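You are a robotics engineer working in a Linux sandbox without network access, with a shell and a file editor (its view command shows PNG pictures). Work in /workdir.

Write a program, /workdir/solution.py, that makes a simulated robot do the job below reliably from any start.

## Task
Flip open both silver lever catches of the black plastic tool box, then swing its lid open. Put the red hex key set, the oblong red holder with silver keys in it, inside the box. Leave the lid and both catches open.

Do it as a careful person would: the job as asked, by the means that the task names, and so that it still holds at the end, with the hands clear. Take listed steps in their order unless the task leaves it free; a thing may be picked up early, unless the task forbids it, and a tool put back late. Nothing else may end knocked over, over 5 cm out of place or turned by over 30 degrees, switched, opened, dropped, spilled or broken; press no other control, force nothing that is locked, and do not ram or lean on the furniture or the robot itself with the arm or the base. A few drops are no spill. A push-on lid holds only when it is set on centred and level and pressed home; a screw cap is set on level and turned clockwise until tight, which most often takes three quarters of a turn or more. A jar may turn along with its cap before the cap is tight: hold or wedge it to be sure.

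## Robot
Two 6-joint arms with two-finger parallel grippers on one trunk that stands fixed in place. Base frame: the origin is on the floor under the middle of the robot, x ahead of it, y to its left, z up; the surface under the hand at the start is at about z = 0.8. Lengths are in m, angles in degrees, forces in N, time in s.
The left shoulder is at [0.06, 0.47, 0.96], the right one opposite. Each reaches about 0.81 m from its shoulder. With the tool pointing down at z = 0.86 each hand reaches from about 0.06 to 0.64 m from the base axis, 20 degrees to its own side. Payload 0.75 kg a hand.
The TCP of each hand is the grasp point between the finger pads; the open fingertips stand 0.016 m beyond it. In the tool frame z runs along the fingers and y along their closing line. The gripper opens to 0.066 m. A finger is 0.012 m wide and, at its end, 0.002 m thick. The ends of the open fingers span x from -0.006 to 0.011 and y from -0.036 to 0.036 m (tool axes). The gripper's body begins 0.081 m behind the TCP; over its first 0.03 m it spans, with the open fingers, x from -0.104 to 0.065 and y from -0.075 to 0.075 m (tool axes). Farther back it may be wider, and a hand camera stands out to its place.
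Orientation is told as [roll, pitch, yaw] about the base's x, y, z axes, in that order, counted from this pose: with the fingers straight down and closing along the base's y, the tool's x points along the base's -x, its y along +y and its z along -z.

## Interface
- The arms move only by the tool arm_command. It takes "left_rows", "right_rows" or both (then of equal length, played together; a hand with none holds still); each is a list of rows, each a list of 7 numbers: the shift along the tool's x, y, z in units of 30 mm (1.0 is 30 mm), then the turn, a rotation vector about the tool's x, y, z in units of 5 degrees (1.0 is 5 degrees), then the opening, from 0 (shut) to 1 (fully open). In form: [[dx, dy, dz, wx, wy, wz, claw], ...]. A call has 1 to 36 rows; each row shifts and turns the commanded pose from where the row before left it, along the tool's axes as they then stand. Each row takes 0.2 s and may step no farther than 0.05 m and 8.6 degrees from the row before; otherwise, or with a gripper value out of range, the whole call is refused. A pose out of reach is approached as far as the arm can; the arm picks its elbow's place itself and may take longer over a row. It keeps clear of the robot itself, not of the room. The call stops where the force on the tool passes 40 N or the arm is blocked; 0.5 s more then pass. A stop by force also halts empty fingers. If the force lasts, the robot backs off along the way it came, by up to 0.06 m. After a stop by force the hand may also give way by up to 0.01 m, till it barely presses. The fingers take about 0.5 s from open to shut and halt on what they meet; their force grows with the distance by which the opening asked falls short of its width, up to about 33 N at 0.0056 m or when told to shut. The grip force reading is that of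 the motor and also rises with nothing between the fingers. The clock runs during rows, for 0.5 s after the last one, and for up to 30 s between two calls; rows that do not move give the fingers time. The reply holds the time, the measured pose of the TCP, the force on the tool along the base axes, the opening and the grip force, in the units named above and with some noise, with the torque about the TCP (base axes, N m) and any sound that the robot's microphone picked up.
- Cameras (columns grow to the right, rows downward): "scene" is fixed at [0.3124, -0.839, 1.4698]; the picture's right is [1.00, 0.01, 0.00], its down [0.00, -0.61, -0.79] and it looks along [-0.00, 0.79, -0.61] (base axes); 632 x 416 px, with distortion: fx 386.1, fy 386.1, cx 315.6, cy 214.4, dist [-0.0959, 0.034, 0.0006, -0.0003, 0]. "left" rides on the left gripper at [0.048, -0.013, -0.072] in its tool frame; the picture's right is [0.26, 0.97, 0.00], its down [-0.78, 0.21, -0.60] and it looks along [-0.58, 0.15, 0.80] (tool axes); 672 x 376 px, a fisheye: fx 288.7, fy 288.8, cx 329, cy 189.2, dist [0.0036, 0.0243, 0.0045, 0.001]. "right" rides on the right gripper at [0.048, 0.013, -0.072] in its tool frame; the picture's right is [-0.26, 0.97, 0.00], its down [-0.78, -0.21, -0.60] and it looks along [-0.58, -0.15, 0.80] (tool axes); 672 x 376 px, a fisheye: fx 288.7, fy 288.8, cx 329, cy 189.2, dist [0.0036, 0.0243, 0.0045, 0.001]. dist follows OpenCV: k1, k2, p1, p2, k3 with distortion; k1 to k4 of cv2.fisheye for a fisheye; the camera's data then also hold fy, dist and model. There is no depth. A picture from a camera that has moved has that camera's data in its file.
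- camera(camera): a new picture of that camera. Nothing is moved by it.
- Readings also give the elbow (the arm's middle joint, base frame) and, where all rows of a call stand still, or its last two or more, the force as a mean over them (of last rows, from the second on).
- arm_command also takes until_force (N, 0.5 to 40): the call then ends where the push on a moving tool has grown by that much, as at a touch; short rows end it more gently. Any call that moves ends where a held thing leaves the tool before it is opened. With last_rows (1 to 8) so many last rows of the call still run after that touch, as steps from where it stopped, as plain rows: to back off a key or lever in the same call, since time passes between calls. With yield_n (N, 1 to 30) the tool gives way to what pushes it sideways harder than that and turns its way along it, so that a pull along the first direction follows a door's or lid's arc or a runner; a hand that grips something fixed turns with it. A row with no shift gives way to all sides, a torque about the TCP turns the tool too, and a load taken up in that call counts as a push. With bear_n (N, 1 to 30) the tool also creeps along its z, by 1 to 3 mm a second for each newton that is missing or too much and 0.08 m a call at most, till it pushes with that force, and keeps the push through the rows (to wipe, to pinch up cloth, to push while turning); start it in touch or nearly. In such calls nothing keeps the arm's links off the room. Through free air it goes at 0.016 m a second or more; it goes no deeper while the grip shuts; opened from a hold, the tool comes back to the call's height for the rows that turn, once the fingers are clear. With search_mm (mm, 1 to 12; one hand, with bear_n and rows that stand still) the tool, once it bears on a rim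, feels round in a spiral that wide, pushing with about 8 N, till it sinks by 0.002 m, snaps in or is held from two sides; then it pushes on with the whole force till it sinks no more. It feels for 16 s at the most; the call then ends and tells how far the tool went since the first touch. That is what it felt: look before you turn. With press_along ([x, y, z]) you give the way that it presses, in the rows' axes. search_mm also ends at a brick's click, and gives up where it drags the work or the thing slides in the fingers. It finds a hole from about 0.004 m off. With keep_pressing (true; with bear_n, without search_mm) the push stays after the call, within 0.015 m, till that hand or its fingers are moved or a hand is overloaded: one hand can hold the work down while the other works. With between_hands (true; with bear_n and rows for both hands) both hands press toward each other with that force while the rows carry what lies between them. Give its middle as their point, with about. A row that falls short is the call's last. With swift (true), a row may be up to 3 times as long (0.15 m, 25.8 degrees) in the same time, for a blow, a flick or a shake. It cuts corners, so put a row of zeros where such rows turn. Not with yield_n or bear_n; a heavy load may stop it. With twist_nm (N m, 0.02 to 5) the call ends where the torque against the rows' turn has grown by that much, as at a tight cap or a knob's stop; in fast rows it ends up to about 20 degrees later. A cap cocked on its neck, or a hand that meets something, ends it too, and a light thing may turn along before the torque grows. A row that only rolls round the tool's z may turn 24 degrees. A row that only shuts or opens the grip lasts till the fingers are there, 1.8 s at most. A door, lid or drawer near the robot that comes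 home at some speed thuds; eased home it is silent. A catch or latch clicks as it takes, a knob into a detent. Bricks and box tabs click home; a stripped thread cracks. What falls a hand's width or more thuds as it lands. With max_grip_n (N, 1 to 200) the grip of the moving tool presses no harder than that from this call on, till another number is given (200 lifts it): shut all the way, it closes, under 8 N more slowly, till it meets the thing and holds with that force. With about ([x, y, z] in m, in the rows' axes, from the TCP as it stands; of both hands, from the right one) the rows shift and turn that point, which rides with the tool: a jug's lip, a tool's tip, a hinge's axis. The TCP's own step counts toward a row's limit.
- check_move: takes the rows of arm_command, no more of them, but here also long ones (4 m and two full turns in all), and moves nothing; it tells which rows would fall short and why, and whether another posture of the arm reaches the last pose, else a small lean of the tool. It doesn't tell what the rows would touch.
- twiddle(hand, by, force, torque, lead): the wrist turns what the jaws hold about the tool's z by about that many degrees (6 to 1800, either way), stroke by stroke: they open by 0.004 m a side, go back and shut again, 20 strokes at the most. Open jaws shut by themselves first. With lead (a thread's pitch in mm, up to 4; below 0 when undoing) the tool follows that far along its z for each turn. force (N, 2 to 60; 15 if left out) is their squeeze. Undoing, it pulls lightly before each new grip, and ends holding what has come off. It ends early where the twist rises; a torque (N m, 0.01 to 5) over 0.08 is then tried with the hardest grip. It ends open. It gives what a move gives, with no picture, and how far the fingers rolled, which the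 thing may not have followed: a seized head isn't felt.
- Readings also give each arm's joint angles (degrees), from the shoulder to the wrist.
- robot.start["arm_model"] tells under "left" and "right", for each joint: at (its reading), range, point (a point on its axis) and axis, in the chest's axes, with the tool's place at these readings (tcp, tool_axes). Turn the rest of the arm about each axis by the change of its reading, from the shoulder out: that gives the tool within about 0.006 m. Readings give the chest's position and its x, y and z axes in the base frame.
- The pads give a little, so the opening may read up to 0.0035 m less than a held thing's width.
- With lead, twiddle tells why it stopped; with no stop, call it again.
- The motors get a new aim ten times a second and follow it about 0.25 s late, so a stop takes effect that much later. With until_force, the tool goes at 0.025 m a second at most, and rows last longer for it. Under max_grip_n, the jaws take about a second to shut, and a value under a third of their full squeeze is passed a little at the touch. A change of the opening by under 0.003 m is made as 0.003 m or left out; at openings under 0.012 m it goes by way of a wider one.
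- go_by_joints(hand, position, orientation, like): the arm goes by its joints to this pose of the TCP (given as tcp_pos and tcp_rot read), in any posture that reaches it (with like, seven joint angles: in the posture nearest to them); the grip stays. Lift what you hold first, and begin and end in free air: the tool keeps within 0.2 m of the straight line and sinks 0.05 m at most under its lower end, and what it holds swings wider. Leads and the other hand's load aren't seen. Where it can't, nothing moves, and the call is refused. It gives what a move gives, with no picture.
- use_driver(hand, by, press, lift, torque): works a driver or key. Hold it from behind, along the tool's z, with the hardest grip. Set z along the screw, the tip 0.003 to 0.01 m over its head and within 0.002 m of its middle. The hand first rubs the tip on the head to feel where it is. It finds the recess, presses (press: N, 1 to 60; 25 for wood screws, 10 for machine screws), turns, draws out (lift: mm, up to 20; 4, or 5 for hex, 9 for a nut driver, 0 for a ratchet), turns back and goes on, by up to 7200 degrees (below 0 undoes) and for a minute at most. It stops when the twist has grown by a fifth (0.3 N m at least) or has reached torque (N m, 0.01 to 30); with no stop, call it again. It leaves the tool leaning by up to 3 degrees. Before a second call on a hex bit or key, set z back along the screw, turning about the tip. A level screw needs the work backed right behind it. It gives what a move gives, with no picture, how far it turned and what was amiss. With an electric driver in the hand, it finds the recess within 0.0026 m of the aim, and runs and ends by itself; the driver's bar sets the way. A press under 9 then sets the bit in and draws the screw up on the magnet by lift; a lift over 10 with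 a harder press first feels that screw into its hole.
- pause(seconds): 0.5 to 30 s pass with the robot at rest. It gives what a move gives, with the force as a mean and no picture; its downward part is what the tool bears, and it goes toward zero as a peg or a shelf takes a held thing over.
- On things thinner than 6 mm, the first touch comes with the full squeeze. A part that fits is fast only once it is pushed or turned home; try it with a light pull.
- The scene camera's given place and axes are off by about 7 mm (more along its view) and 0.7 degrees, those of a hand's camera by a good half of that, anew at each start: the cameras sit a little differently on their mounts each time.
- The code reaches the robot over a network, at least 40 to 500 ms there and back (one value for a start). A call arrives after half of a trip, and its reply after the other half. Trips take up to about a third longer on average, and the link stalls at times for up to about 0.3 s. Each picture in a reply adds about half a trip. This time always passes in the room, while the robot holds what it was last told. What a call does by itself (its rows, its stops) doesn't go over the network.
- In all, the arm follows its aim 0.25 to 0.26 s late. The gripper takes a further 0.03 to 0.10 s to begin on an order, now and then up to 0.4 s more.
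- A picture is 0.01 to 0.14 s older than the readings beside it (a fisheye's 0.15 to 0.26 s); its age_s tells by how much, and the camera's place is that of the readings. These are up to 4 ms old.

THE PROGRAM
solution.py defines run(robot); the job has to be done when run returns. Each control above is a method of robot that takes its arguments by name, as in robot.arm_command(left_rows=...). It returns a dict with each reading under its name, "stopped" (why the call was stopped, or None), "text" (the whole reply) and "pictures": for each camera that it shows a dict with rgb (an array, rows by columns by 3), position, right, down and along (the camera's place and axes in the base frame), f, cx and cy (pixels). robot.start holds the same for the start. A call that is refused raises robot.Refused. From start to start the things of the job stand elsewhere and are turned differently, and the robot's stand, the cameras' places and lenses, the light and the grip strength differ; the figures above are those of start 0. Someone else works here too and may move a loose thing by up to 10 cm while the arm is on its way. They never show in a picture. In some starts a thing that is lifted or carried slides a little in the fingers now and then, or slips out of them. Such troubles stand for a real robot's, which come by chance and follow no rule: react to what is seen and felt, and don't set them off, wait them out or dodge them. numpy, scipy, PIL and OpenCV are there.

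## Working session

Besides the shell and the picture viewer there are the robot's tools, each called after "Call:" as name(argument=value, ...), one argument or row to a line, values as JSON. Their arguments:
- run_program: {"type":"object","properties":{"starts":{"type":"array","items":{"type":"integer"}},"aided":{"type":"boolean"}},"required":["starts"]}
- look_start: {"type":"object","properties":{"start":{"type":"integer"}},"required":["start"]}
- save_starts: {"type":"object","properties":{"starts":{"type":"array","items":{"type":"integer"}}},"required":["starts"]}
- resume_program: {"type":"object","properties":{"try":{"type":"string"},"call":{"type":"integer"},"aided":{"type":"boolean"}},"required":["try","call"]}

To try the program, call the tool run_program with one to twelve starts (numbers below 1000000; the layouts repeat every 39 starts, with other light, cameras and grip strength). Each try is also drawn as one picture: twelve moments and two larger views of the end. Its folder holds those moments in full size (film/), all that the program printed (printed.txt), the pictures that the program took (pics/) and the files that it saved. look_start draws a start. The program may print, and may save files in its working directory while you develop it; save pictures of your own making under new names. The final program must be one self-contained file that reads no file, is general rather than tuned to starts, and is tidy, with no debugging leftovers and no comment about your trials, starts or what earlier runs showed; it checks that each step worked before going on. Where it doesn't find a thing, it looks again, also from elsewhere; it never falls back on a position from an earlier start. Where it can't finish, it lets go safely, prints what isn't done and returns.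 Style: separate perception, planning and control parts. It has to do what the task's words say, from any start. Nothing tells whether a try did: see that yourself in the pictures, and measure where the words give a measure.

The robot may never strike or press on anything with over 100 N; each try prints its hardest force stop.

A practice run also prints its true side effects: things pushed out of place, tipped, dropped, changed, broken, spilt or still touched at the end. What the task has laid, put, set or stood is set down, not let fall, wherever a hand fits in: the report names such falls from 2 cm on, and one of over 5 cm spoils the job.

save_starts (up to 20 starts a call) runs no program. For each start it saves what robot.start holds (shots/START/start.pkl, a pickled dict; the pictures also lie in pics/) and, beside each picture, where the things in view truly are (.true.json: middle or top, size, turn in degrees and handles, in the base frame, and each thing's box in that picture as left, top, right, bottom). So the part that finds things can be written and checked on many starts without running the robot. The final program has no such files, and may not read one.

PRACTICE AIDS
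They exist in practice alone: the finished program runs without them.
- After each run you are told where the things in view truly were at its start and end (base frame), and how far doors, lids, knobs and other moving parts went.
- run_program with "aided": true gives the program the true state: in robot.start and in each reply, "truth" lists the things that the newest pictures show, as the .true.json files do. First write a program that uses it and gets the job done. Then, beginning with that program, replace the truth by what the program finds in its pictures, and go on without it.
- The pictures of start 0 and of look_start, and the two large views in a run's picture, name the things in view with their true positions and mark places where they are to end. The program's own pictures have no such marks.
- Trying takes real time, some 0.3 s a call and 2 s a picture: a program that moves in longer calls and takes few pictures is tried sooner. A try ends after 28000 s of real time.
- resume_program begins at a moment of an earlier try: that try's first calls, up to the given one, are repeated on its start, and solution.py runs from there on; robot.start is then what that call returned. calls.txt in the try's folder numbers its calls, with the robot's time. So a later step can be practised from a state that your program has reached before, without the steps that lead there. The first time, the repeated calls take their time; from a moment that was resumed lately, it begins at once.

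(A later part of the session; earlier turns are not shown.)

View /workdir/view/a.png

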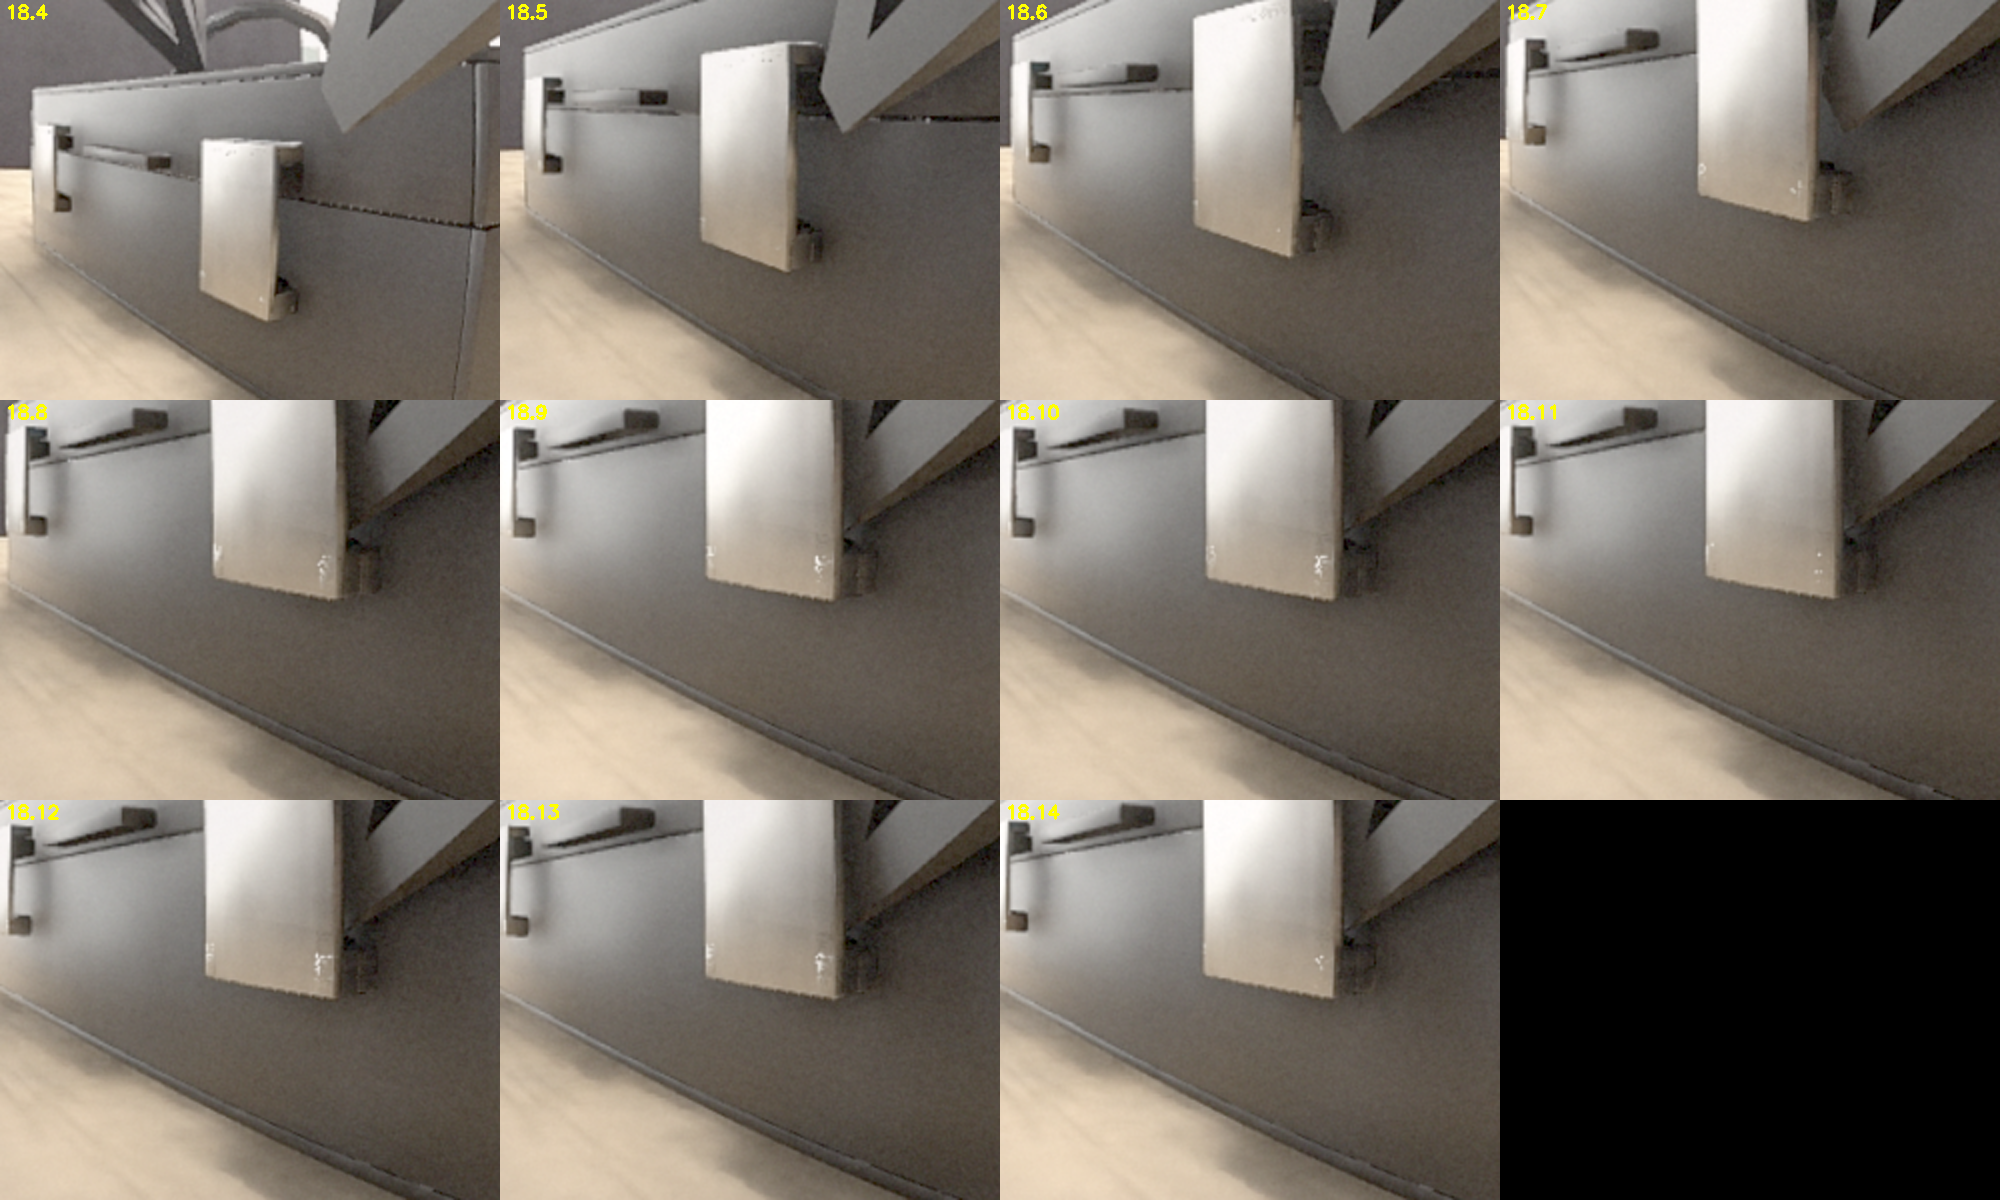

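```bash
cd /workdir; ls; ls dev src; wc -l src/*; cat src/a_head.py src/b_cam.py
```

```text
dev
pics
runs
shots
solution.py
src
start0
view
dev:
arm.py
ba.py
base.py
boxm.py
cam.py
cams003.pkl
crop.py
dbg.py
e1.py
e10.py
e2.py
e3.py
e4.py
e5.py
e6.py
e7.py
e8.py
e9.py
edge.py
fing.py
fing2.py
fit1.py
lib.py
log.sh
mk.sh
mont.py
mounts.pkl
mx.sh
o1.py
o2.py
ov1.py
p.sh
p1.py
p2.py
summ.py
t1.py
t2.py
t3.py
t4.py
t_handle.py
t_scene.py
v1.py
v2.py
v3.py
v4.py
x1.py

src:
a_head.py
b_cam.py
c_box.py
d_keys.py
e_plan.py
f_ctl.py
g_job.py
  115 src/a_head.py
  237 src/b_cam.py
  165 src/c_box.py
   76 src/d_keys.py
  137 src/e_plan.py
  117 src/f_ctl.py
  323 src/g_job.py
 1170 total
"""Open the tool box (both catches, then the lid) and lay the hex key set inside it.

The arms' readings are good to some millimetres but are off by several degrees, so all work
is guided by wire models fitted to the pictures: the fingers tell how a hand's camera sits on
its mount, and the box tells where the hand truly is.
"""
import collections
import functools
import itertools
from dataclasses import dataclass, replace

import cv2
import numpy as np
from scipy.optimize import least_squares
from scipy.spatial.transform import Rotation

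X, Y, Z = np.eye(3)
BENCH_Z = 0.80
WORK_AREA = np.array([[0.15, -0.70], [0.75, 0.45]])

# The arms; the gripper is told in tool axes.
SIDE = {"right": -1, "left": 1}
SHOULDER, WRIST_REACH, WRIST_BEHIND_TCP = np.array([0.06, 0.47, 0.96]), 0.58, 0.20
FULL_GAP = 0.066
FINGERTIP = np.array([0.0, 0.0, 0.016])

# The box, in its own frame: the origin is under its middle, x points from the catches to the hinge.
HALF_DEPTH, HALF_LENGTH, RIM_Z, TOP_Z, WALL = 0.0625, 0.17, 0.0705, 0.110, 0.003
HINGE = np.array([0.064, 0.0, 0.070])
LID_OPEN = 105.0
LIP_X, LIP_HALF_WIDTH, LIP_Z = -0.074, 0.035, (0.074, 0.080)
CATCH_Y = {"right": -0.095, "left": 0.095}
CATCH_X, CATCH_HALF_WIDTH, CATCH_Z, CATCH_HOOK = -0.0763, 0.018, (0.0375, 0.0885), 0.012
CATCH_PIVOT = np.array([-0.068, 0.0, 0.042])
CATCH_OPEN = 80.0
HANDLE_Z, FLOOR_Z = 0.144, 0.004

# The hex key set's red holder: length, width, height.
KEYS_SIZE = np.array([0.102, 0.033, 0.027])


class Setback(Exception):
    """A step went wrong; the hands withdraw and the job goes on from what is then seen."""


# ======================================================================================
# Geometry
# ======================================================================================

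def turn(axis, degrees):
    return Rotation.from_rotvec(np.radians(degrees) * np.asarray(axis, float)).as_matrix()


def from_rotvec(vector):
    return Rotation.from_rotvec(vector).as_matrix()


def to_rotvec(matrix):
    return Rotation.from_matrix(matrix).as_rotvec()


def tool_axes(roll=0.0, pitch=0.0, yaw=0.0):
    """The tool's axes (as columns) for an orientation as the robot tells it."""
    return turn(Z, yaw) @ turn(Y, pitch) @ turn(X, roll) @ np.diag([-1.0, 1.0, -1.0])


def unit(vectors):
    return vectors / (np.linalg.norm(vectors, axis=-1, keepdims=True) + 1e-12)


def wrap(degrees, period=360.0):
    return (degrees + period / 2) % period - period / 2


def grid(*ranges):
    return np.array(list(itertools.product(*ranges)), float)


@dataclass(frozen=True)
class Pose:
    """A rigid placement: position p and axes R (as columns)."""
    p: np.ndarray
    R: np.ndarray

    @staticmethod
    def upright(x, y, z, yaw):
        return Pose(np.array([x, y, z], float), turn(Z, yaw))

    @staticmethod
    def about(point, rotation):
        return Pose(point - rotation @ point, rotation)

    @property
    def yaw(self):
        return float(np.degrees(np.arctan2(self.R[1, 0], self.R[0, 0])))

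    def __matmul__(self, other):
        return Pose(self.p + self.R @ other.p, self.R @ other.R)

    def __call__(self, points):
        return np.asarray(points) @ self.R.T + self.p

    def inverse(self):
        return Pose(-self.R.T @ self.p, self.R.T)

    def shifted(self, shift):
        return Pose(self.p + shift, self.R)

    def nudged(self, change, centre):
        """Turned by the rotation vector change[:3] about centre, then shifted by change[3:]."""
        return (Pose.about(centre, from_rotvec(change[:3])) @ self).shifted(change[3:])


IDENTITY = Pose(np.zeros(3), np.eye(3))


# ======================================================================================
# Perception: cameras and edge matching
# ======================================================================================

class Lens:
    """Maps between points in a camera's frame and its pixels."""

    def __init__(self, picture):
        self.focal = np.array([picture["f"], picture.get("fy", picture["f"])], float)
        self.centre = np.array([picture["cx"], picture["cy"]], float)
        self.dist = np.array(picture.get("dist", np.zeros(5)), float)
        self.fisheye = picture.get("model") == "fisheye"

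    def project(self, points):
        """Pixels of the points; those outside the field of view land far off the picture."""
        k = self.dist
        side = np.hypot(points[..., 0], points[..., 1]) + 1e-12
        angle = np.arctan2(side, points[..., 2])
        if self.fisheye:
            a2 = angle ** 2
            scale = angle * (1 + a2 * (k[0] + a2 * (k[1] + a2 * (k[2] + a2 * k[3])))) / side
            flat = points[..., :2] * scale[..., None]
        else:
            depth = np.maximum(points[..., 2], 1e-6)
            x, y = points[..., 0] / depth, points[..., 1] / depth
            r2 = x * x + y * y
            scale = 1 + r2 * (k[0] + r2 * (k[1] + r2 * k[4]))
            flat = np.stack([x * scale + 2 * k[2] * x * y + k[3] * (r2 + 2 * x * x),
                             y * scale + k[2] * (r2 + 2 * y * y) + 2 * k[3] * x * y], -1)
        inside = angle < (1.7 if self.fisheye else 1.0)
        return np.where(inside[..., None], flat * self.focal + self.centre, -1e4)

    def rays(self, pixels):
        """Directions in which the pixels look."""
        flat = np.asarray(pixels, float)[:, None]
        matrix = np.array([[self.focal[0], 0, self.centre[0]], [0, self.focal[1], self.centre[1]], [0, 0, 1]])
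        undistort = cv2.fisheye.undistortPoints if self.fisheye else cv2.undistortPoints
        return np.c_[undistort(flat, matrix, self.dist)[:, 0], np.ones(len(flat))]

    def field(self, shape):
        """True where the picture is lit by the lens."""
        rows, columns = np.indices(shape)
        radius = np.hypot((columns - self.centre[0]) / self.focal[0], (rows - self.centre[1]) / self.focal[1])
        return radius < (1.12 if self.fisheye else np.inf)


@dataclass(frozen=True)
class View:
    """A picture with the camera's pose; clear is 1 where neither fingers nor the lens's rim hide the room."""
    rgb: np.ndarray
    shade: np.ndarray
    clear: np.ndarray
    lens: Lens
    pose: Pose

    @staticmethod
    def of(picture):
        rgb = np.asarray(picture["rgb"], np.uint8)[..., :3]
        lens = Lens(picture)
        u, _, vt = np.linalg.svd(np.array([picture["right"], picture["down"], picture["along"]], float).T)
        shade = np.log(cv2.GaussianBlur(rgb.astype(np.float32).mean(2), (0, 0), 0.9) + 20)
        return View(rgb, shade, lens.field(shade.shape).astype(np.float32), lens,
                    Pose(np.array(picture["position"], float), u @ vt))

    def pixels(self, points):
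        return self.lens.project((points - self.pose.p) @ self.pose.R)

    def sees(self, pixels):
        return sample(self.clear, pixels) > 0.99

    def seen_from(self, frame):
        """The same view with the camera's pose told in another frame."""
        return replace(self, pose=frame.inverse() @ self.pose)


def sample(image, pixels):
    """Interpolated values of the image at the pixels; zero off the picture."""
    flat = pixels.reshape(-1, 2).astype(np.float32)
    padded = np.zeros((len(flat) // 1024 + 1, 1024, 2), np.float32)
    padded.reshape(-1, 2)[:len(flat)] = flat
    values = cv2.remap(image, padded, None, cv2.INTER_LINEAR)
    return values.reshape(-1, *image.shape[2:])[:len(flat)].reshape(pixels.shape[:-1] + image.shape[2:])


# What the picture does across an edge, going outward from the face that is seen.
BRIGHTENS, DARKENS, CHANGES, DARK_LINE = 1, -1, 0, 2


@dataclass(frozen=True)
class Outline:
    """Points on the edges that a camera should see, with their direction, outward side and look."""
    points: np.ndarray
    tangents: np.ndarray
    outward: np.ndarray
    looks: np.ndarray

    def where(self, keep):
        return Outline(self.points[keep], self.tangents[keep], self.outward[keep], self.looks[keep])

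    def visible_in(self, view):
        return self.where(view.sees(view.pixels(self.points)))

    def project(self, view):
        """The points' pixels and the outward normals of the edges there."""
        pixels = view.pixels(self.points)
        along = view.pixels(self.points + 1e-4 * self.tangents) - pixels
        normals = unit(along[:, ::-1] * [1, -1])
        side = ((view.pixels(self.points + 1e-4 * self.outward) - pixels) * normals).sum(1)
        return pixels, normals * np.where(side < 0, -1, 1)[:, None]


def match_edges(view, outline, spread):
    """For each point: how far along its normal a fitting edge lies (pixels), and how well it fits (0 to 1)."""
    pixels, normals = outline.project(view)
    steps = np.arange(-2.5 * spread - 3, 2.5 * spread + 3.01, 0.5)
    across = pixels[:, None] + steps[None, :, None] * normals[:, None]
    along = (normals[:, ::-1] * [1, -1])[:, None]
    profile = sum(sample(view.shade, across + k * along) for k in (-2, 0, 2)) / 3
    rise = profile[:, 5:-3] - profile[:, 3:-5]
    dip = np.minimum(profile[:, :-8], profile[:, 8:]) - profile[:, 4:-4]
    looks = outline.looks[:, None]
    strength = np.select([looks == CHANGES, looks == DARK_LINE], [abs(rise), dip], rise * looks).clip(0)
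    before, here, after = strength[:, :-2], strength[:, 1:-1], strength[:, 2:]
    peak = (here >= before) & (here > after) & view.sees(across[:, 5:-5])
    offset = steps[5:-5] + peak * 0.25 * (before - after) / np.minimum(before - 2 * here + after, -1e-6)
    weight = peak * here ** 2 / (here ** 2 + 0.08 ** 2) * np.exp(-0.5 * (offset / spread) ** 2)
    best = weight.argmax(1)[:, None]
    return np.take_along_axis(offset, best, 1)[:, 0], np.take_along_axis(weight, best, 1)[:, 0]


def rough_changes(view, outline, changes, centre, count):
    """Of the candidate changes of the camera's pose, the few distinct ones that best line up the outline."""
    outline = outline.where(abs(outline.looks) == 1)
    normals = outline.project(view)[1] * outline.looks[:, None]
    slope = np.dstack(np.gradient(cv2.GaussianBlur(view.shade, (0, 0), 2.5))[::-1]) * view.clear[..., None]
    rotations = Rotation.from_rotvec(changes[:, :3]).as_matrix()
    pixels = view.pixels((outline.points - centre - changes[:, None, 3:]) @ rotations + centre)
    scores = np.tanh((sample(slope, pixels) * normals).sum(-1) / 0.04).sum(1)
    chosen = []
    for index in np.argsort(-scores)[:300]:
        if all(np.median(np.linalg.norm(pixels[index] - pixels[other], axis=1)) > 7 for other in chosen):
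            chosen.append(index)
    return changes[chosen[:count]]


@dataclass(frozen=True)
class Fit:
    """A camera's pose in a model's frame, with the share and the number of edge points that agree."""
    pose: Pose
    quality: float
    support: float

    @property
    def merit(self):
        return self.quality * self.support


def fit_camera(view, outline_from, change, centre, doubt, spreads=(6, 5, 4, 3, 2, 2, 1.5, 1.5)):
    """Move the camera till a model's edges lie on the picture's.

    outline_from gives the model's outline for a camera position; change is the first guess of the
    move (see Pose.nudged) and doubt the standard error of the view's pose in the same six terms.
    """
    def moved(by):
        return replace(view, pose=view.pose.nudged(by, centre))

    stiffness = 1 / np.asarray(doubt) ** 2
    for spread in spreads:
        current = moved(change)
        outline = outline_from(current.pose.p).visible_in(current)
        if len(outline.points) < 12:
            return Fit(view.pose, 0.0, 0.0)
        offset, weight = match_edges(current, outline, spread)
        pixels, normals = outline.project(current)
        jacobian = np.stack([((moved(change + 1e-5 * axis).pixels(outline.points) - pixels) * normals).sum(1) / 1e-5
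                             for axis in np.eye(6)], 1)
        weighted = jacobian.T * weight / spread ** 2
        change = change + np.linalg.solve(weighted @ jacobian + np.diag(stiffness),
                                          weighted @ offset - stiffness * change)
    return Fit(moved(change).pose, float(weight.mean()), float(weight.sum()))


def pose_doubt(degrees, metres):
    return np.r_[[np.radians(degrees)] * 3, [metres] * 3]


def spaced(start, end, count):
    start, end = np.asarray(start, float), np.asarray(end, float)
    return start + ((np.arange(count) + 0.5) / count)[:, None] * (end - start)


# ======================================================================================
# Perception: the fingers
# ======================================================================================

def finger_outline():
    """The edges near the tips of the open fingers, in the tool's frame."""
    edges = []
    for side in (-1, 1):
        inner = side * FULL_GAP / 2
        back, front = [-0.002, inner, 0.016], [0.0077, inner, 0.016]
        edges += [(back, [-0.0096, inner, -0.025], -X, 18),
                  (back, front, Z, 8),
                  ([0.0077, inner + side * 0.001, 0.016], [0.018, inner + side * 0.012, -0.025], side * Y, 18)]
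    return Outline(np.vstack([spaced(a, b, n) for a, b, _, n in edges]),
                   np.vstack([[unit(np.subtract(b, a))] * n for a, b, _, n in edges]),
                   np.vstack([[out] * n for _, _, out, n in edges]),
                   np.full(sum(edge[3] for edge in edges), BRIGHTENS))


def fit_mount(views, nominal):
    """The camera's pose on the tool, from pictures in which the open fingers stand before a light ground."""
    view = replace(views[0], shade=np.max([v.shade for v in views], axis=0), pose=nominal)
    outline = finger_outline()
    span = np.arange(-0.012, 0.0121, 0.0015)
    changes = grid([0], [0], [0], span, span, 1.3 * span)
    fits = [fit_camera(view, lambda eye: outline, change, nominal.p, pose_doubt(0.3, 0.004), (4, 3, 2, 2, 1.5, 1.5))
            for change in rough_changes(view, outline, changes, nominal.p, 3)]
    return max(fits, key=lambda fit: fit.support)


def clear_of_fingers(view, mount, gap):
    """The view's clear part without the fingers, which stand gap apart."""
    sections = [(0.016, -0.002, 0.0077, 0.001), (-0.010, -0.007, 0.0143, 0.008), (-0.038, -0.013, 0.022, 0.017),
                (-0.050, -0.016, 0.030, 0.020), (-0.064, -0.020, 0.031, 0.024), (-0.082, -0.022, 0.026, 0.030)]
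    covered = np.zeros(view.shade.shape, np.uint8)
    for side in (-1, 1):
        for pair in zip(sections, sections[1:]):
            corners = np.array([[x, side * (gap / 2 + y), z] for z, x0, x1, thick in pair
                                for x in (x0, x1) for y in (0, thick)])
            pixels = view.lens.project(mount.inverse()(corners))
            pixels = pixels[pixels[:, 0] > -1e3]
            if len(pixels) > 2:
                cv2.fillConvexPoly(covered, cv2.convexHull(np.int32(pixels)), 1)
    return view.clear * (1 - cv2.dilate(covered, np.ones((11, 11), np.uint8)))
```

```bash
cd /workdir; cat src/c_box.py
```

```text
# ======================================================================================
# Perception: the box
# ======================================================================================

def lid_pose(degrees):
    return Pose.about(HINGE, turn(Y, degrees))


def catch_pose(degrees):
    return Pose.about(CATCH_PIVOT, turn(-Y, degrees))


class BoxModel:
    """The box's edges, with its lid and catches at the given angles."""

    def __init__(self, lid=0.0, right=0.0, left=0.0):
        self.solids, self.rows = [], []
        shut = lid < 1
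        self.height = TOP_Z if shut else RIM_Z
        self._add_body(shut)
        self._add_lid(lid_pose(lid), shut)
        for name, angle in (("right", right), ("left", left)):
            self._add_catch(name, catch_pose(angle), angle < 1)
        (self.points, self.tangents, self.faces, self.others,
         self.rim_looks, self.crease_looks, self.parts) = (np.concatenate(column) for column in zip(*self.rows))

    def _edge(self, part, pose, start, end, face, other, count, rim_look, crease_look):
        """An edge between two faces; it looks one way with one of them in sight, another way with both."""
        directions = [pose.R @ vector for vector in (unit(np.subtract(end, start)), face, other)]
        self.rows.append([pose(spaced(start, end, count))]
                         + [np.array([value] * count) for value in (*directions, rim_look, crease_look, part)])

    def _ring(self, part, pose, z, face, rim_look, crease_look):
        d, l = HALF_DEPTH, HALF_LENGTH
        for s in (-1, 1):
            self._edge(part, pose, [s * d, -l, z], [s * d, l, z], face, s * X, 40, rim_look, crease_look)
            self._edge(part, pose, [-d, s * l, z], [d, s * l, z], face, s * Y, 16, rim_look, crease_look)

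    def _shell(self, part, pose, low, high):
        self.solids.append((pose, [-HALF_DEPTH, -HALF_LENGTH, low], [HALF_DEPTH, HALF_LENGTH, high]))
        for s, t in grid((-1, 1), (-1, 1)):
            x, y = s * HALF_DEPTH, t * HALF_LENGTH
            self._edge(part, pose, [x, y, low], [x, y, high], s * X, t * Y, round((high - low) / 0.008),
                       BRIGHTENS, CHANGES)

    def _add_body(self, shut):
        self._shell("body", IDENTITY, 0.0, RIM_Z)
        self._ring("body", IDENTITY, 0.0, -Z, BRIGHTENS, CHANGES)
        if shut:
            self._edge("body", IDENTITY, [-HALF_DEPTH, -HALF_LENGTH, RIM_Z], [-HALF_DEPTH, HALF_LENGTH, RIM_Z],
                       -X, -X, 40, DARK_LINE, DARK_LINE)
        else:
            self._ring("body", IDENTITY, RIM_Z, Z, BRIGHTENS, CHANGES)

    def _add_lid(self, pose, shut):
        self._shell("lid", pose, RIM_Z, TOP_Z)
        self._ring("lid", pose, TOP_Z, Z, BRIGHTENS, DARKENS if shut else CHANGES)
        if not shut:
            self._ring("lid", pose, RIM_Z, -Z, BRIGHTENS, CHANGES)
        w = LIP_HALF_WIDTH
        self.solids.append((pose, [LIP_X, -w, LIP_Z[0]], [-HALF_DEPTH, w, LIP_Z[1]]))
        for z, face in zip(LIP_Z, (-Z, Z)):
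            self._edge("lip", pose, [LIP_X, -w, z], [LIP_X, w, z], face, -X, 8, CHANGES, CHANGES)
        for s in (-1, 1):
            self._edge("lip", pose, [LIP_X, s * w, LIP_Z[0]], [LIP_X, s * w, LIP_Z[1]], -X, s * Y, 2, CHANGES, CHANGES)

    def _add_catch(self, name, pose, shut):
        """A plate with a hook at its free end."""
        x, (low, high) = CATCH_X, CATCH_Z
        y0, y1 = CATCH_Y[name] - CATCH_HALF_WIDTH, CATCH_Y[name] + CATCH_HALF_WIDTH
        hook = x + CATCH_HOOK
        self.solids += [(pose, [x, y0, low], [x + 0.002, y1, high]), (pose, [x, y0, high - 0.003], [hook, y1, high])]
        look = DARKENS if shut else CHANGES
        self._edge(name, pose, [x, y0, low], [x, y1, low], -X, -Z, 8, look, look)
        self._edge(name, pose, [x, y0, high], [x, y1, high], -X, Z, 10, CHANGES, CHANGES)
        self._edge(name, pose, [hook, y0, high], [hook, y1, high], Z, Z, 10, look, look)
        for y, side in ((y0, -Y), (y1, Y)):
            self._edge(name, pose, [x, y, low], [x, y, high], -X, side, 12, look, look)
            self._edge(name, pose, [x, y, high], [hook, y, high], Z, Z, 3, look, look)
            if not shut:
                self._edge(name, pose, [x + 0.002, y, low], [x + 0.002, y, high], X, X, 12, look, look)

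    def outline(self, eye, parts=None):
        """The edges that can be seen from eye, of all parts or of the named ones."""
        sight = self.points - eye
        face_seen, other_seen = ((unit(sight) * normal).sum(1) < -0.03 for normal in (self.faces, self.others))
        keep = face_seen | other_seen
        if parts is not None:
            keep &= np.isin(self.parts, parts)
        for pose, low, high in self.solids:
            origin, rays = pose.inverse()(eye), sight @ pose.R + 1e-12
            a, b = (np.add(low, 3e-4) - origin) / rays, (np.add(high, -3e-4) - origin) / rays
            enter, leave = np.minimum(a, b).max(1), np.maximum(a, b).min(1)
            keep &= (enter > leave) | (enter > 1) | (leave < 0)
        outward = np.where(face_seen[:, None], self.others, self.faces)
        looks = np.where(face_seen & other_seen, self.crease_looks, self.rim_looks)
        return Outline(self.points, self.tangents, outward, looks).where(keep)


box_model = functools.lru_cache(maxsize=256)(BoxModel)


def box_candidates(view, height, count=5):
    """Places on the bench, catches toward the robot, where a dark block of the box's plan and this height stands out."""
    cell = 0.005
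    axis = np.arange(-0.6, 0.6, cell)
    cells = np.stack(np.meshgrid(axis, axis, [0.0], indexing="ij"), -1)[:, :, 0]
    halves = (round(HALF_DEPTH / cell), round(HALF_LENGTH / cell))
    blurred = cv2.GaussianBlur(view.shade, (0, 0), 1.2)
    found = []
    for yaw in range(-60, 61, 5):
        frame = Pose.upright(0.45, 0.0, BENCH_Z, yaw)
        sides = []
        for z in (0.0, height):
            pixels = view.pixels(frame(cells + z * Z))
            flat, seen = sample(blurred, pixels), view.sees(pixels)
            for across in (0, 1):
                ahead, behind = (np.roll(flat, k, across) for k in (-2, 2))
                step = np.tanh((ahead - behind) / 0.5) * np.roll(seen, -2, across) * np.roll(seen, 2, across)
                length = 2 * halves[1 - across] + 1
                step = cv2.blur(step.astype(np.float32), (1, length) if across else (length, 1))
                sides += [s * np.roll(step, -s * halves[across], across) for s in (-1, 1)]
        score = np.sqrt(np.maximum(sides[:4], sides[4:]).clip(0) + 0.05).sum(0)
        score *= abs(frame(cells)[..., 0] - 0.48) < 0.28
        for i, j in np.argwhere((score == cv2.dilate(score, np.ones((15, 15)))) & (score > 0.8 * score.max())):
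            found.append((score[i, j], Pose(frame(cells[i, j]), frame.R)))
    chosen = []
    for _, pose in sorted(found, key=lambda item: -item[0]):
        if all(np.linalg.norm(pose.p - other.p) > 0.025 or abs(pose.yaw - other.yaw) > 12 for other in chosen):
            chosen.append(pose)
        if len(chosen) == count:
            break
    return chosen


def fit_box(view, model, box, centre, degrees, metres):
    """The camera's pose in the frame of the box, which stands at about the pose box.

    The view's pose may be off by so many degrees, turned about the point centre, and so many metres.
    """
    view, centre = view.seen_from(box), box.inverse()(centre)
    span = np.radians(degrees) * np.linspace(-2, 2, 9)
    shifts = metres * np.vstack([np.zeros(3), np.eye(3), -np.eye(3)])
    changes = np.array([np.r_[rotation, shift] for rotation in grid(span, span, span) for shift in shifts])
    outline = model.outline(view.pose.p)
    outline = outline.where(np.arange(len(outline.points)) % 2 == 0)
    starts = [np.zeros(6), *rough_changes(view, outline, changes, centre, 4)]
    fits = [fit_camera(view, model.outline, start, centre, pose_doubt(degrees, metres)) for start in starts]
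    return max(fits, key=lambda fit: fit.merit)


def search_box(view, model, degrees, guesses=()):
    """Find the box anywhere in a view whose axes may be off by so many degrees."""
    return max((fit_box(view, model, box, view.pose.p, degrees, 0.012)
                for box in [*guesses, *box_candidates(view, model.height)]), key=lambda fit: fit.merit)


def catch_angle(view, name):
    """The angle at which the named catch best matches a view whose pose is told in the box's frame."""
    def agreement(angle):
        outline = box_model(**{name: angle}).outline(view.pose.p, [name]).visible_in(view)
        return match_edges(view, outline, 2.0)[1].sum() / (len(outline.points) + 10) if len(outline.points) else 0.0

    return max(range(0, int(CATCH_OPEN) + 1, 10), key=agreement)
```

```bash
cd /workdir; cat src/d_keys.py src/e_plan.py
```

```text
# ======================================================================================
# Perception: the hex key set
# ======================================================================================

@dataclass(frozen=True)
class Keys:
    """A sighting of the set. Its pose has the origin under its middle and x along its length."""
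    pose: Pose
    misfit: float
    share_seen: float


def on_level(eye, rays, z):
    """Where rays from the eye meet the level z, as x and y."""
    return (eye + rays * ((z - eye[2]) / np.minimum(rays[:, 2:], -1e-3)))[:, :2]


def red_patches(view, z):
    """Groups of red pixels over the bench: their places on the level z, and whether each borders on a hidden part."""
    red, green, blue = cv2.GaussianBlur(view.rgb.astype(np.float32), (0, 0), 0.7).transpose(2, 0, 1)
    redness = (red - green - 0.7 * np.maximum(green - blue, 0)) / (red + green + blue + 60)
    count, labels, stats, _ = cv2.connectedComponentsWithStats(np.uint8((redness > 0.10) & (view.clear > 0)))
    vivid = np.bincount(labels[redness > 0.14], minlength=count) >= 4
    rows, columns = np.nonzero((labels > 0) & vivid[labels])
    if len(rows) == 0:
        return
    spots = on_level(view.pose.p, view.lens.rays(np.c_[columns, rows]) @ view.pose.R.T, z)
    cut_off = cv2.erode(view.clear, np.ones((7, 7)), borderValue=0)[rows, columns] == 0
    near = ((spots > WORK_AREA[0]) & (spots < WORK_AREA[1])).all(1)
    spots, cut_off = spots[near], cut_off[near]
    cells = np.int32((spots - WORK_AREA[0]) / 0.003)
    plan = np.ones(np.int32((WORK_AREA[1] - WORK_AREA[0]) / 0.003) + 1, np.uint8)
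    plan[tuple(cells.T)] = 0
    distance = 0.003 * cv2.distanceTransform(plan, cv2.DIST_L2, 3)
    sizes_told = set()
    for reach in (0.018, 0.010):
        groups = cv2.connectedComponents(np.uint8(distance < reach))[1][tuple(cells.T)]
        for group in np.unique(groups):
            members = groups == group
            if members.sum() >= 25 and members.sum() not in sizes_told:
                sizes_told.add(members.sum())
                yield spots[members], cut_off[members]


def fit_keys(eye, spots, cut_off, floor):
    """Lay a block of the set's size on the floor so that its outline spans the red spots."""
    angles = np.radians(np.arange(0, 360, 15))
    directions = np.array([np.cos(angles), np.sin(angles)])
    reaches = spots @ directions
    extent = reaches.max(0)
    whole = ~((reaches > extent - 0.003) & cut_off[:, None]).any(0)
    corners = grid((-0.5, 0.5), (-0.5, 0.5), (0, 1)) * KEYS_SIZE

    def misses(guess):
        x, y, rise, yaw = guess
        outline = on_level(eye, Pose.upright(x, y, floor + rise, yaw)(corners) - eye, floor + KEYS_SIZE[2] / 2)
        beyond = (outline @ directions).max(0) - extent
        return np.r_[np.where(whole, beyond, np.minimum(beyond, 0.05 * beyond)), 1.5 * rise]

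    middle, _, slant = cv2.minAreaRect(np.float32(spots))
    best = min((least_squares(misses, [*middle, 0.0, slant + more], x_scale=[0.01, 0.01, 0.01, 10])
                for more in (0, 90)), key=lambda result: result.cost)
    x, y, _, yaw = best.x
    misfit = np.sqrt(2 * best.cost / max(whole.sum() - 4, 1))
    return Keys(Pose.upright(x, y, floor, yaw), float(misfit), float(whole.mean()))


def find_keys(view, floor):
    """The red thing in the view that is most like the set, or None."""
    sightings = [fit_keys(view.pose.p, spots, cut_off, floor)
                 for spots, cut_off in red_patches(view, floor + KEYS_SIZE[2] / 2)]
    likely = [keys for keys in sightings if keys.share_seen > 0.4
              and keys.misfit < 0.003 + 3 * np.linalg.norm(keys.pose.p - view.pose.p) / view.lens.focal[0]]
    return min(likely, key=lambda keys: keys.misfit, default=None)


# ======================================================================================
# Planning: poses of the tool, in the box's frame unless told otherwise
# ======================================================================================

def with_tip_at(point, axes):
    return Pose(np.asarray(point, float) - axes @ FINGERTIP, axes)


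def backed_off(pose, distance):
    return pose.shifted(-distance * pose.R[:, 2])


def rest_pose(side):
    """Where a hand waits, in the base frame."""
    return Pose(np.array([0.30, side * 0.33, 1.07]), tool_axes())


def overview_pose(side):
    """The hand's camera has the whole box and both catches in sight."""
    return Pose(np.array([-0.16, side * 0.10, 0.20]), tool_axes(pitch=-18))


def inside_view_pose():
    """The right hand's camera has the floor of the open box in sight."""
    return Pose(np.array([-0.02, -0.17, 0.21]), tool_axes(pitch=10, yaw=90))


def handle_grip(side):
    """The bow handle between the pads, the hand leaning to its own shoulder with its camera underneath."""
    along = unit(np.array([0.28, -side * 0.64, -0.72]))
    closing = side * unit(np.cross(Y, along))
    return Pose(np.array([0.0, side * 0.02, HANDLE_Z]), np.stack([np.cross(closing, along), closing, along], 1))


PINCH_ARM = np.array([-0.0725, 0.0, 0.0745]) - CATCH_PIVOT


def catch_pinch(name, angle=0.0, lead=0.0):
    """The catch's free end between the pads, or aimed past it by lead so that the soft arm pulls it open."""
    onward = np.cross(-Y, turn(-Y, angle + 5) @ unit(PINCH_ARM))
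    tip = CATCH_PIVOT + CATCH_Y[name] * Y + turn(-Y, angle) @ PINCH_ARM + lead * onward
    return with_tip_at(tip, tool_axes(pitch=-18 - min(angle + 450 * lead, 37)))


def pinch_angle(tip):
    """The catch's angle as told by the place of the fingertips that pinch it."""
    arm = tip - CATCH_PIVOT
    return float(np.degrees(np.arctan2(-arm[0], arm[2]) - np.arctan2(-PINCH_ARM[0], PINCH_ARM[2])))


def lid_hook(angle):
    """The fingertips under the lid's lip; they creep inward as it rises, so that it cannot slide off them."""
    tip = [-HALF_DEPTH - 0.004 + 0.007 * np.clip(angle / 40, 0, 1), 0.0, LIP_Z[0] - 0.007]
    return with_tip_at(lid_pose(angle)(tip), tool_axes(pitch=-60))


def gripper_hull():
    """Points all over the open gripper, in tool axes."""
    fingers = [[x, side * (FULL_GAP / 2 + 0.002 + 0.3 * back), FINGERTIP[2] - back]
               for back in np.linspace(0, 0.09, 7) for x in (-0.006 - 0.17 * back, 0.008 + 0.25 * back)
               for side in (-1, 1)]
    body = grid(np.linspace(-0.104, 0.065, 9), np.linspace(-0.075, 0.075, 7), (-0.081, -0.111))
    mount = grid(np.linspace(-0.13, 0.065, 9), (-0.035, 0.0, 0.035), (-0.14, -0.17))
    return np.vstack([fingers, body, mount])


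def clearance(points, solids):
    """The least distance from the points to the solids; below zero where one is entered."""
    distances = []
    for pose, low, high in solids:
        local = pose.inverse()(points)
        beyond = np.maximum(low - local, local - high)
        distances.append(np.linalg.norm(beyond.clip(0), axis=1) + beyond.max(1).clip(max=0))
    return float(np.min(distances))


def overreach(pose, side):
    """How far the wrist would be beyond easy reach at this pose, told in the base frame."""
    return max(0.0, np.linalg.norm(backed_off(pose, WRIST_BEHIND_TCP).p - SHOULDER * [1, side, 1]) - WRIST_REACH)


@dataclass(frozen=True)
class Grasp:
    """A way to take the set across its width: the tool's turn from the set's heading, its tilt and lean, its offset."""
    half_turns: int
    tilt: float
    lean: float
    offset: float

    def on(self, keys):
        """The tool's pose on a set that lies at this pose."""
        heading = Pose(keys.p, turn(Z, keys.yaw + 180 * self.half_turns))
        return heading @ with_tip_at([self.offset, 0.0, 0.009], tool_axes(self.lean, self.tilt))

    def inside_box(self):
        """The tool's pose with the set lying lengthwise on the box's floor."""
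        return replace(self, half_turns=0, lean=0.0).on(Pose.upright(0.0, -0.075, FLOOR_Z, 90))


def choose_grasp(keys, box, model):
    """The plainest grasp for the right hand that keeps clear of the box and within the arm's range."""
    hull = gripper_hull()

    def cost(grasp):
        pose = grasp.on(keys)
        room = min(clearance(box.inverse()(pose.shifted(rise * Z)(hull)), model.solids) for rise in (0.0, 0.04))
        return (max(0.0, 0.022 - room) + overreach(pose.shifted(0.06 * Z), SIDE["right"])
                + 2e-4 * (abs(grasp.tilt) + 2 * abs(grasp.lean)) + 0.2 * abs(grasp.offset)
                + 2e-5 * abs(wrap(keys.yaw + 180 * grasp.half_turns - 45)))

    return min((Grasp(*choice) for choice in itertools.product((0, 1), (0, -15, 10), (0, -10, 10), (0, -0.012, 0.012))
                if abs(wrap(keys.yaw + 180 * choice[0] - 35)) < 115), key=cost)


def search_poses():
    """Poses of the right hand, in the base frame, from which its camera covers the bench within its reach."""
    return [Pose(np.array([x, y, 1.06]), tool_axes(pitch=20))
            for x, y in ((0.36, -0.37), (0.44, -0.46), (0.44, -0.28), (0.30, -0.52), (0.32, -0.15))]


def pry_pose(side, back=0.0, slant=22, dip=35, z=0.056, depth=0.010):
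    """The inner finger's tip in the gap behind a catch, come in from the box's end; or so far back from there."""
    lean = turn(X, side * dip) @ turn(Z, side * slant)
    along, closing = lean @ (-side * Y), lean @ (side * X)
    axes = np.stack([np.cross(closing, along), closing, along], 1)
    tip = np.array([-HALF_DEPTH - 0.004, side * (0.113 - depth), z])
    return backed_off(with_tip_at(tip - side * FULL_GAP / 2 * closing, axes), back)


def press_pose(point, side):
    """The shut fingertips on a point, the hand leaning toward its shoulder as far as its reach asks; in the base frame."""
    away = point - SHOULDER * [1, side, 1]
    poses = [with_tip_at(point, tool_axes(pitch=-lean, yaw=np.degrees(np.arctan2(away[1], away[0]))))
             for lean in range(20, 60, 5)]
    return min(poses, key=lambda pose: overreach(pose.shifted(0.05 * Z), side))
```

```bash
cd /workdir; cat src/f_ctl.py
```

```text
# ======================================================================================
# Control: the hands
# ======================================================================================

class Rig:
    """The robot with its latest readings."""

    def __init__(self, robot):
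        self.robot = robot
        self.readings = dict(robot.start)
        self.hands = {name: Hand(self, name) for name in SIDE}

    def command(self, **arguments):
        reply = self.robot.arm_command(**arguments)
        self.readings.update(reply)
        if reply["stopped"]:
            for hand in self.hands.values():
                hand.aim = hand.reading
            raise Setback(reply["stopped"])

    def view(self, camera):
        return View.of(self.robot.camera(camera=camera)["pictures"][camera])


class Hand:
    """One arm. Its poses are true ones: the readings with the last measured error taken out."""

    def __init__(self, rig, name):
        self.rig, self.name, self.side = rig, name, SIDE[name]
        self.aim = self.reading
        self.opening = min(1.0, self.gap / FULL_GAP)
        self.first_view = View.of(rig.robot.start["pictures"][name])
        self.given_mount = self.reading.inverse() @ self.first_view.pose
        self.mount = self.given_mount
        self.error = IDENTITY

    def _read(self, key):
        return self.rig.readings[f"{self.name}_{key}"]

    def _to_true(self, read):
        return Pose(read.p + self.error.p, self.error.R @ read.R)

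    def _to_read(self, true):
        return Pose(true.p - self.error.p, self.error.R.T @ true.R)

    @property
    def reading(self):
        return Pose(np.array(self._read("tcp_pos"), float), tool_axes(*self._read("tcp_rot")))

    @property
    def gap(self):
        return float(self._read("finger_gap"))

    @property
    def force(self):
        return np.array(self._read("contact_force"), float)

    @property
    def pose(self):
        return self._to_true(self.reading)

    @property
    def target(self):
        """The true pose that the arm was last told to take."""
        return self._to_true(self.aim)

    def view(self):
        """A new picture, with the camera's true pose as far as it is known."""
        view = self.rig.view(self.name)
        return replace(view, pose=self.pose @ self.mount, clear=clear_of_fingers(view, self.mount, self.gap))

    def correct(self, true):
        """Take in that the hand, as it stands, is truly at this pose."""
        self.error = Pose(true.p - self.reading.p, true.R @ self.reading.R.T)

    def follow(self, poses, opening=None, step=0.03, rest=0):
        """Aim at one pose after the other, in rows of at most step, then stand still for some rows."""
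        if opening is not None:
            self.opening = float(opening)
        rows = []
        for goal in map(self._to_read, poses):
            shift, spin = goal.p - self.aim.p, to_rotvec(self.aim.R.T @ goal.R)
            count = max(1, int(np.ceil(max(np.linalg.norm(shift) / step, np.degrees(np.linalg.norm(spin)) / 7))))
            for k in range(count):
                axes = self.aim.R @ from_rotvec(spin * k / count)
                rows.append([*(axes.T @ shift / count / 0.03).tolist(), *(np.degrees(spin) / count / 5).tolist()])
            self.aim = goal
        rows = [row + [self.opening] for row in rows + [[0.0] * 6] * rest]
        for first in range(0, len(rows), 36):
            self.rig.command(**{f"{self.name}_rows": rows[first:first + 36]})

    def push(self, shift):
        """Move the aim on, whether the hand follows or only presses harder."""
        self.follow([self.target.shifted(shift)], step=0.008)

    def creep(self, goal, step=0.012, rest=0):
        """Go to the goal, aiming beyond it by as much as the soft arm now trails its aim."""
        self.follow([goal.shifted(np.clip(self.aim.p - self.reading.p, -0.035, 0.035))], step=step, rest=rest)

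    def settle(self, goal, tolerance, tries=4):
        """Creep up to the goal till it is met within the tolerance, which may differ along x, y and z."""
        for _ in range(tries):
            if (abs(goal.p - self.pose.p) < tolerance).all():
                return
            self.creep(goal, rest=1)

    def relax(self):
        """Stop pressing on anything."""
        self.follow([self.pose], step=0.012)

    def set_gap(self, gap):
        self.follow([], gap / FULL_GAP, rest=3)

    def holds(self, least, most):
        return self.opening == 0 and least < self.gap < most
```

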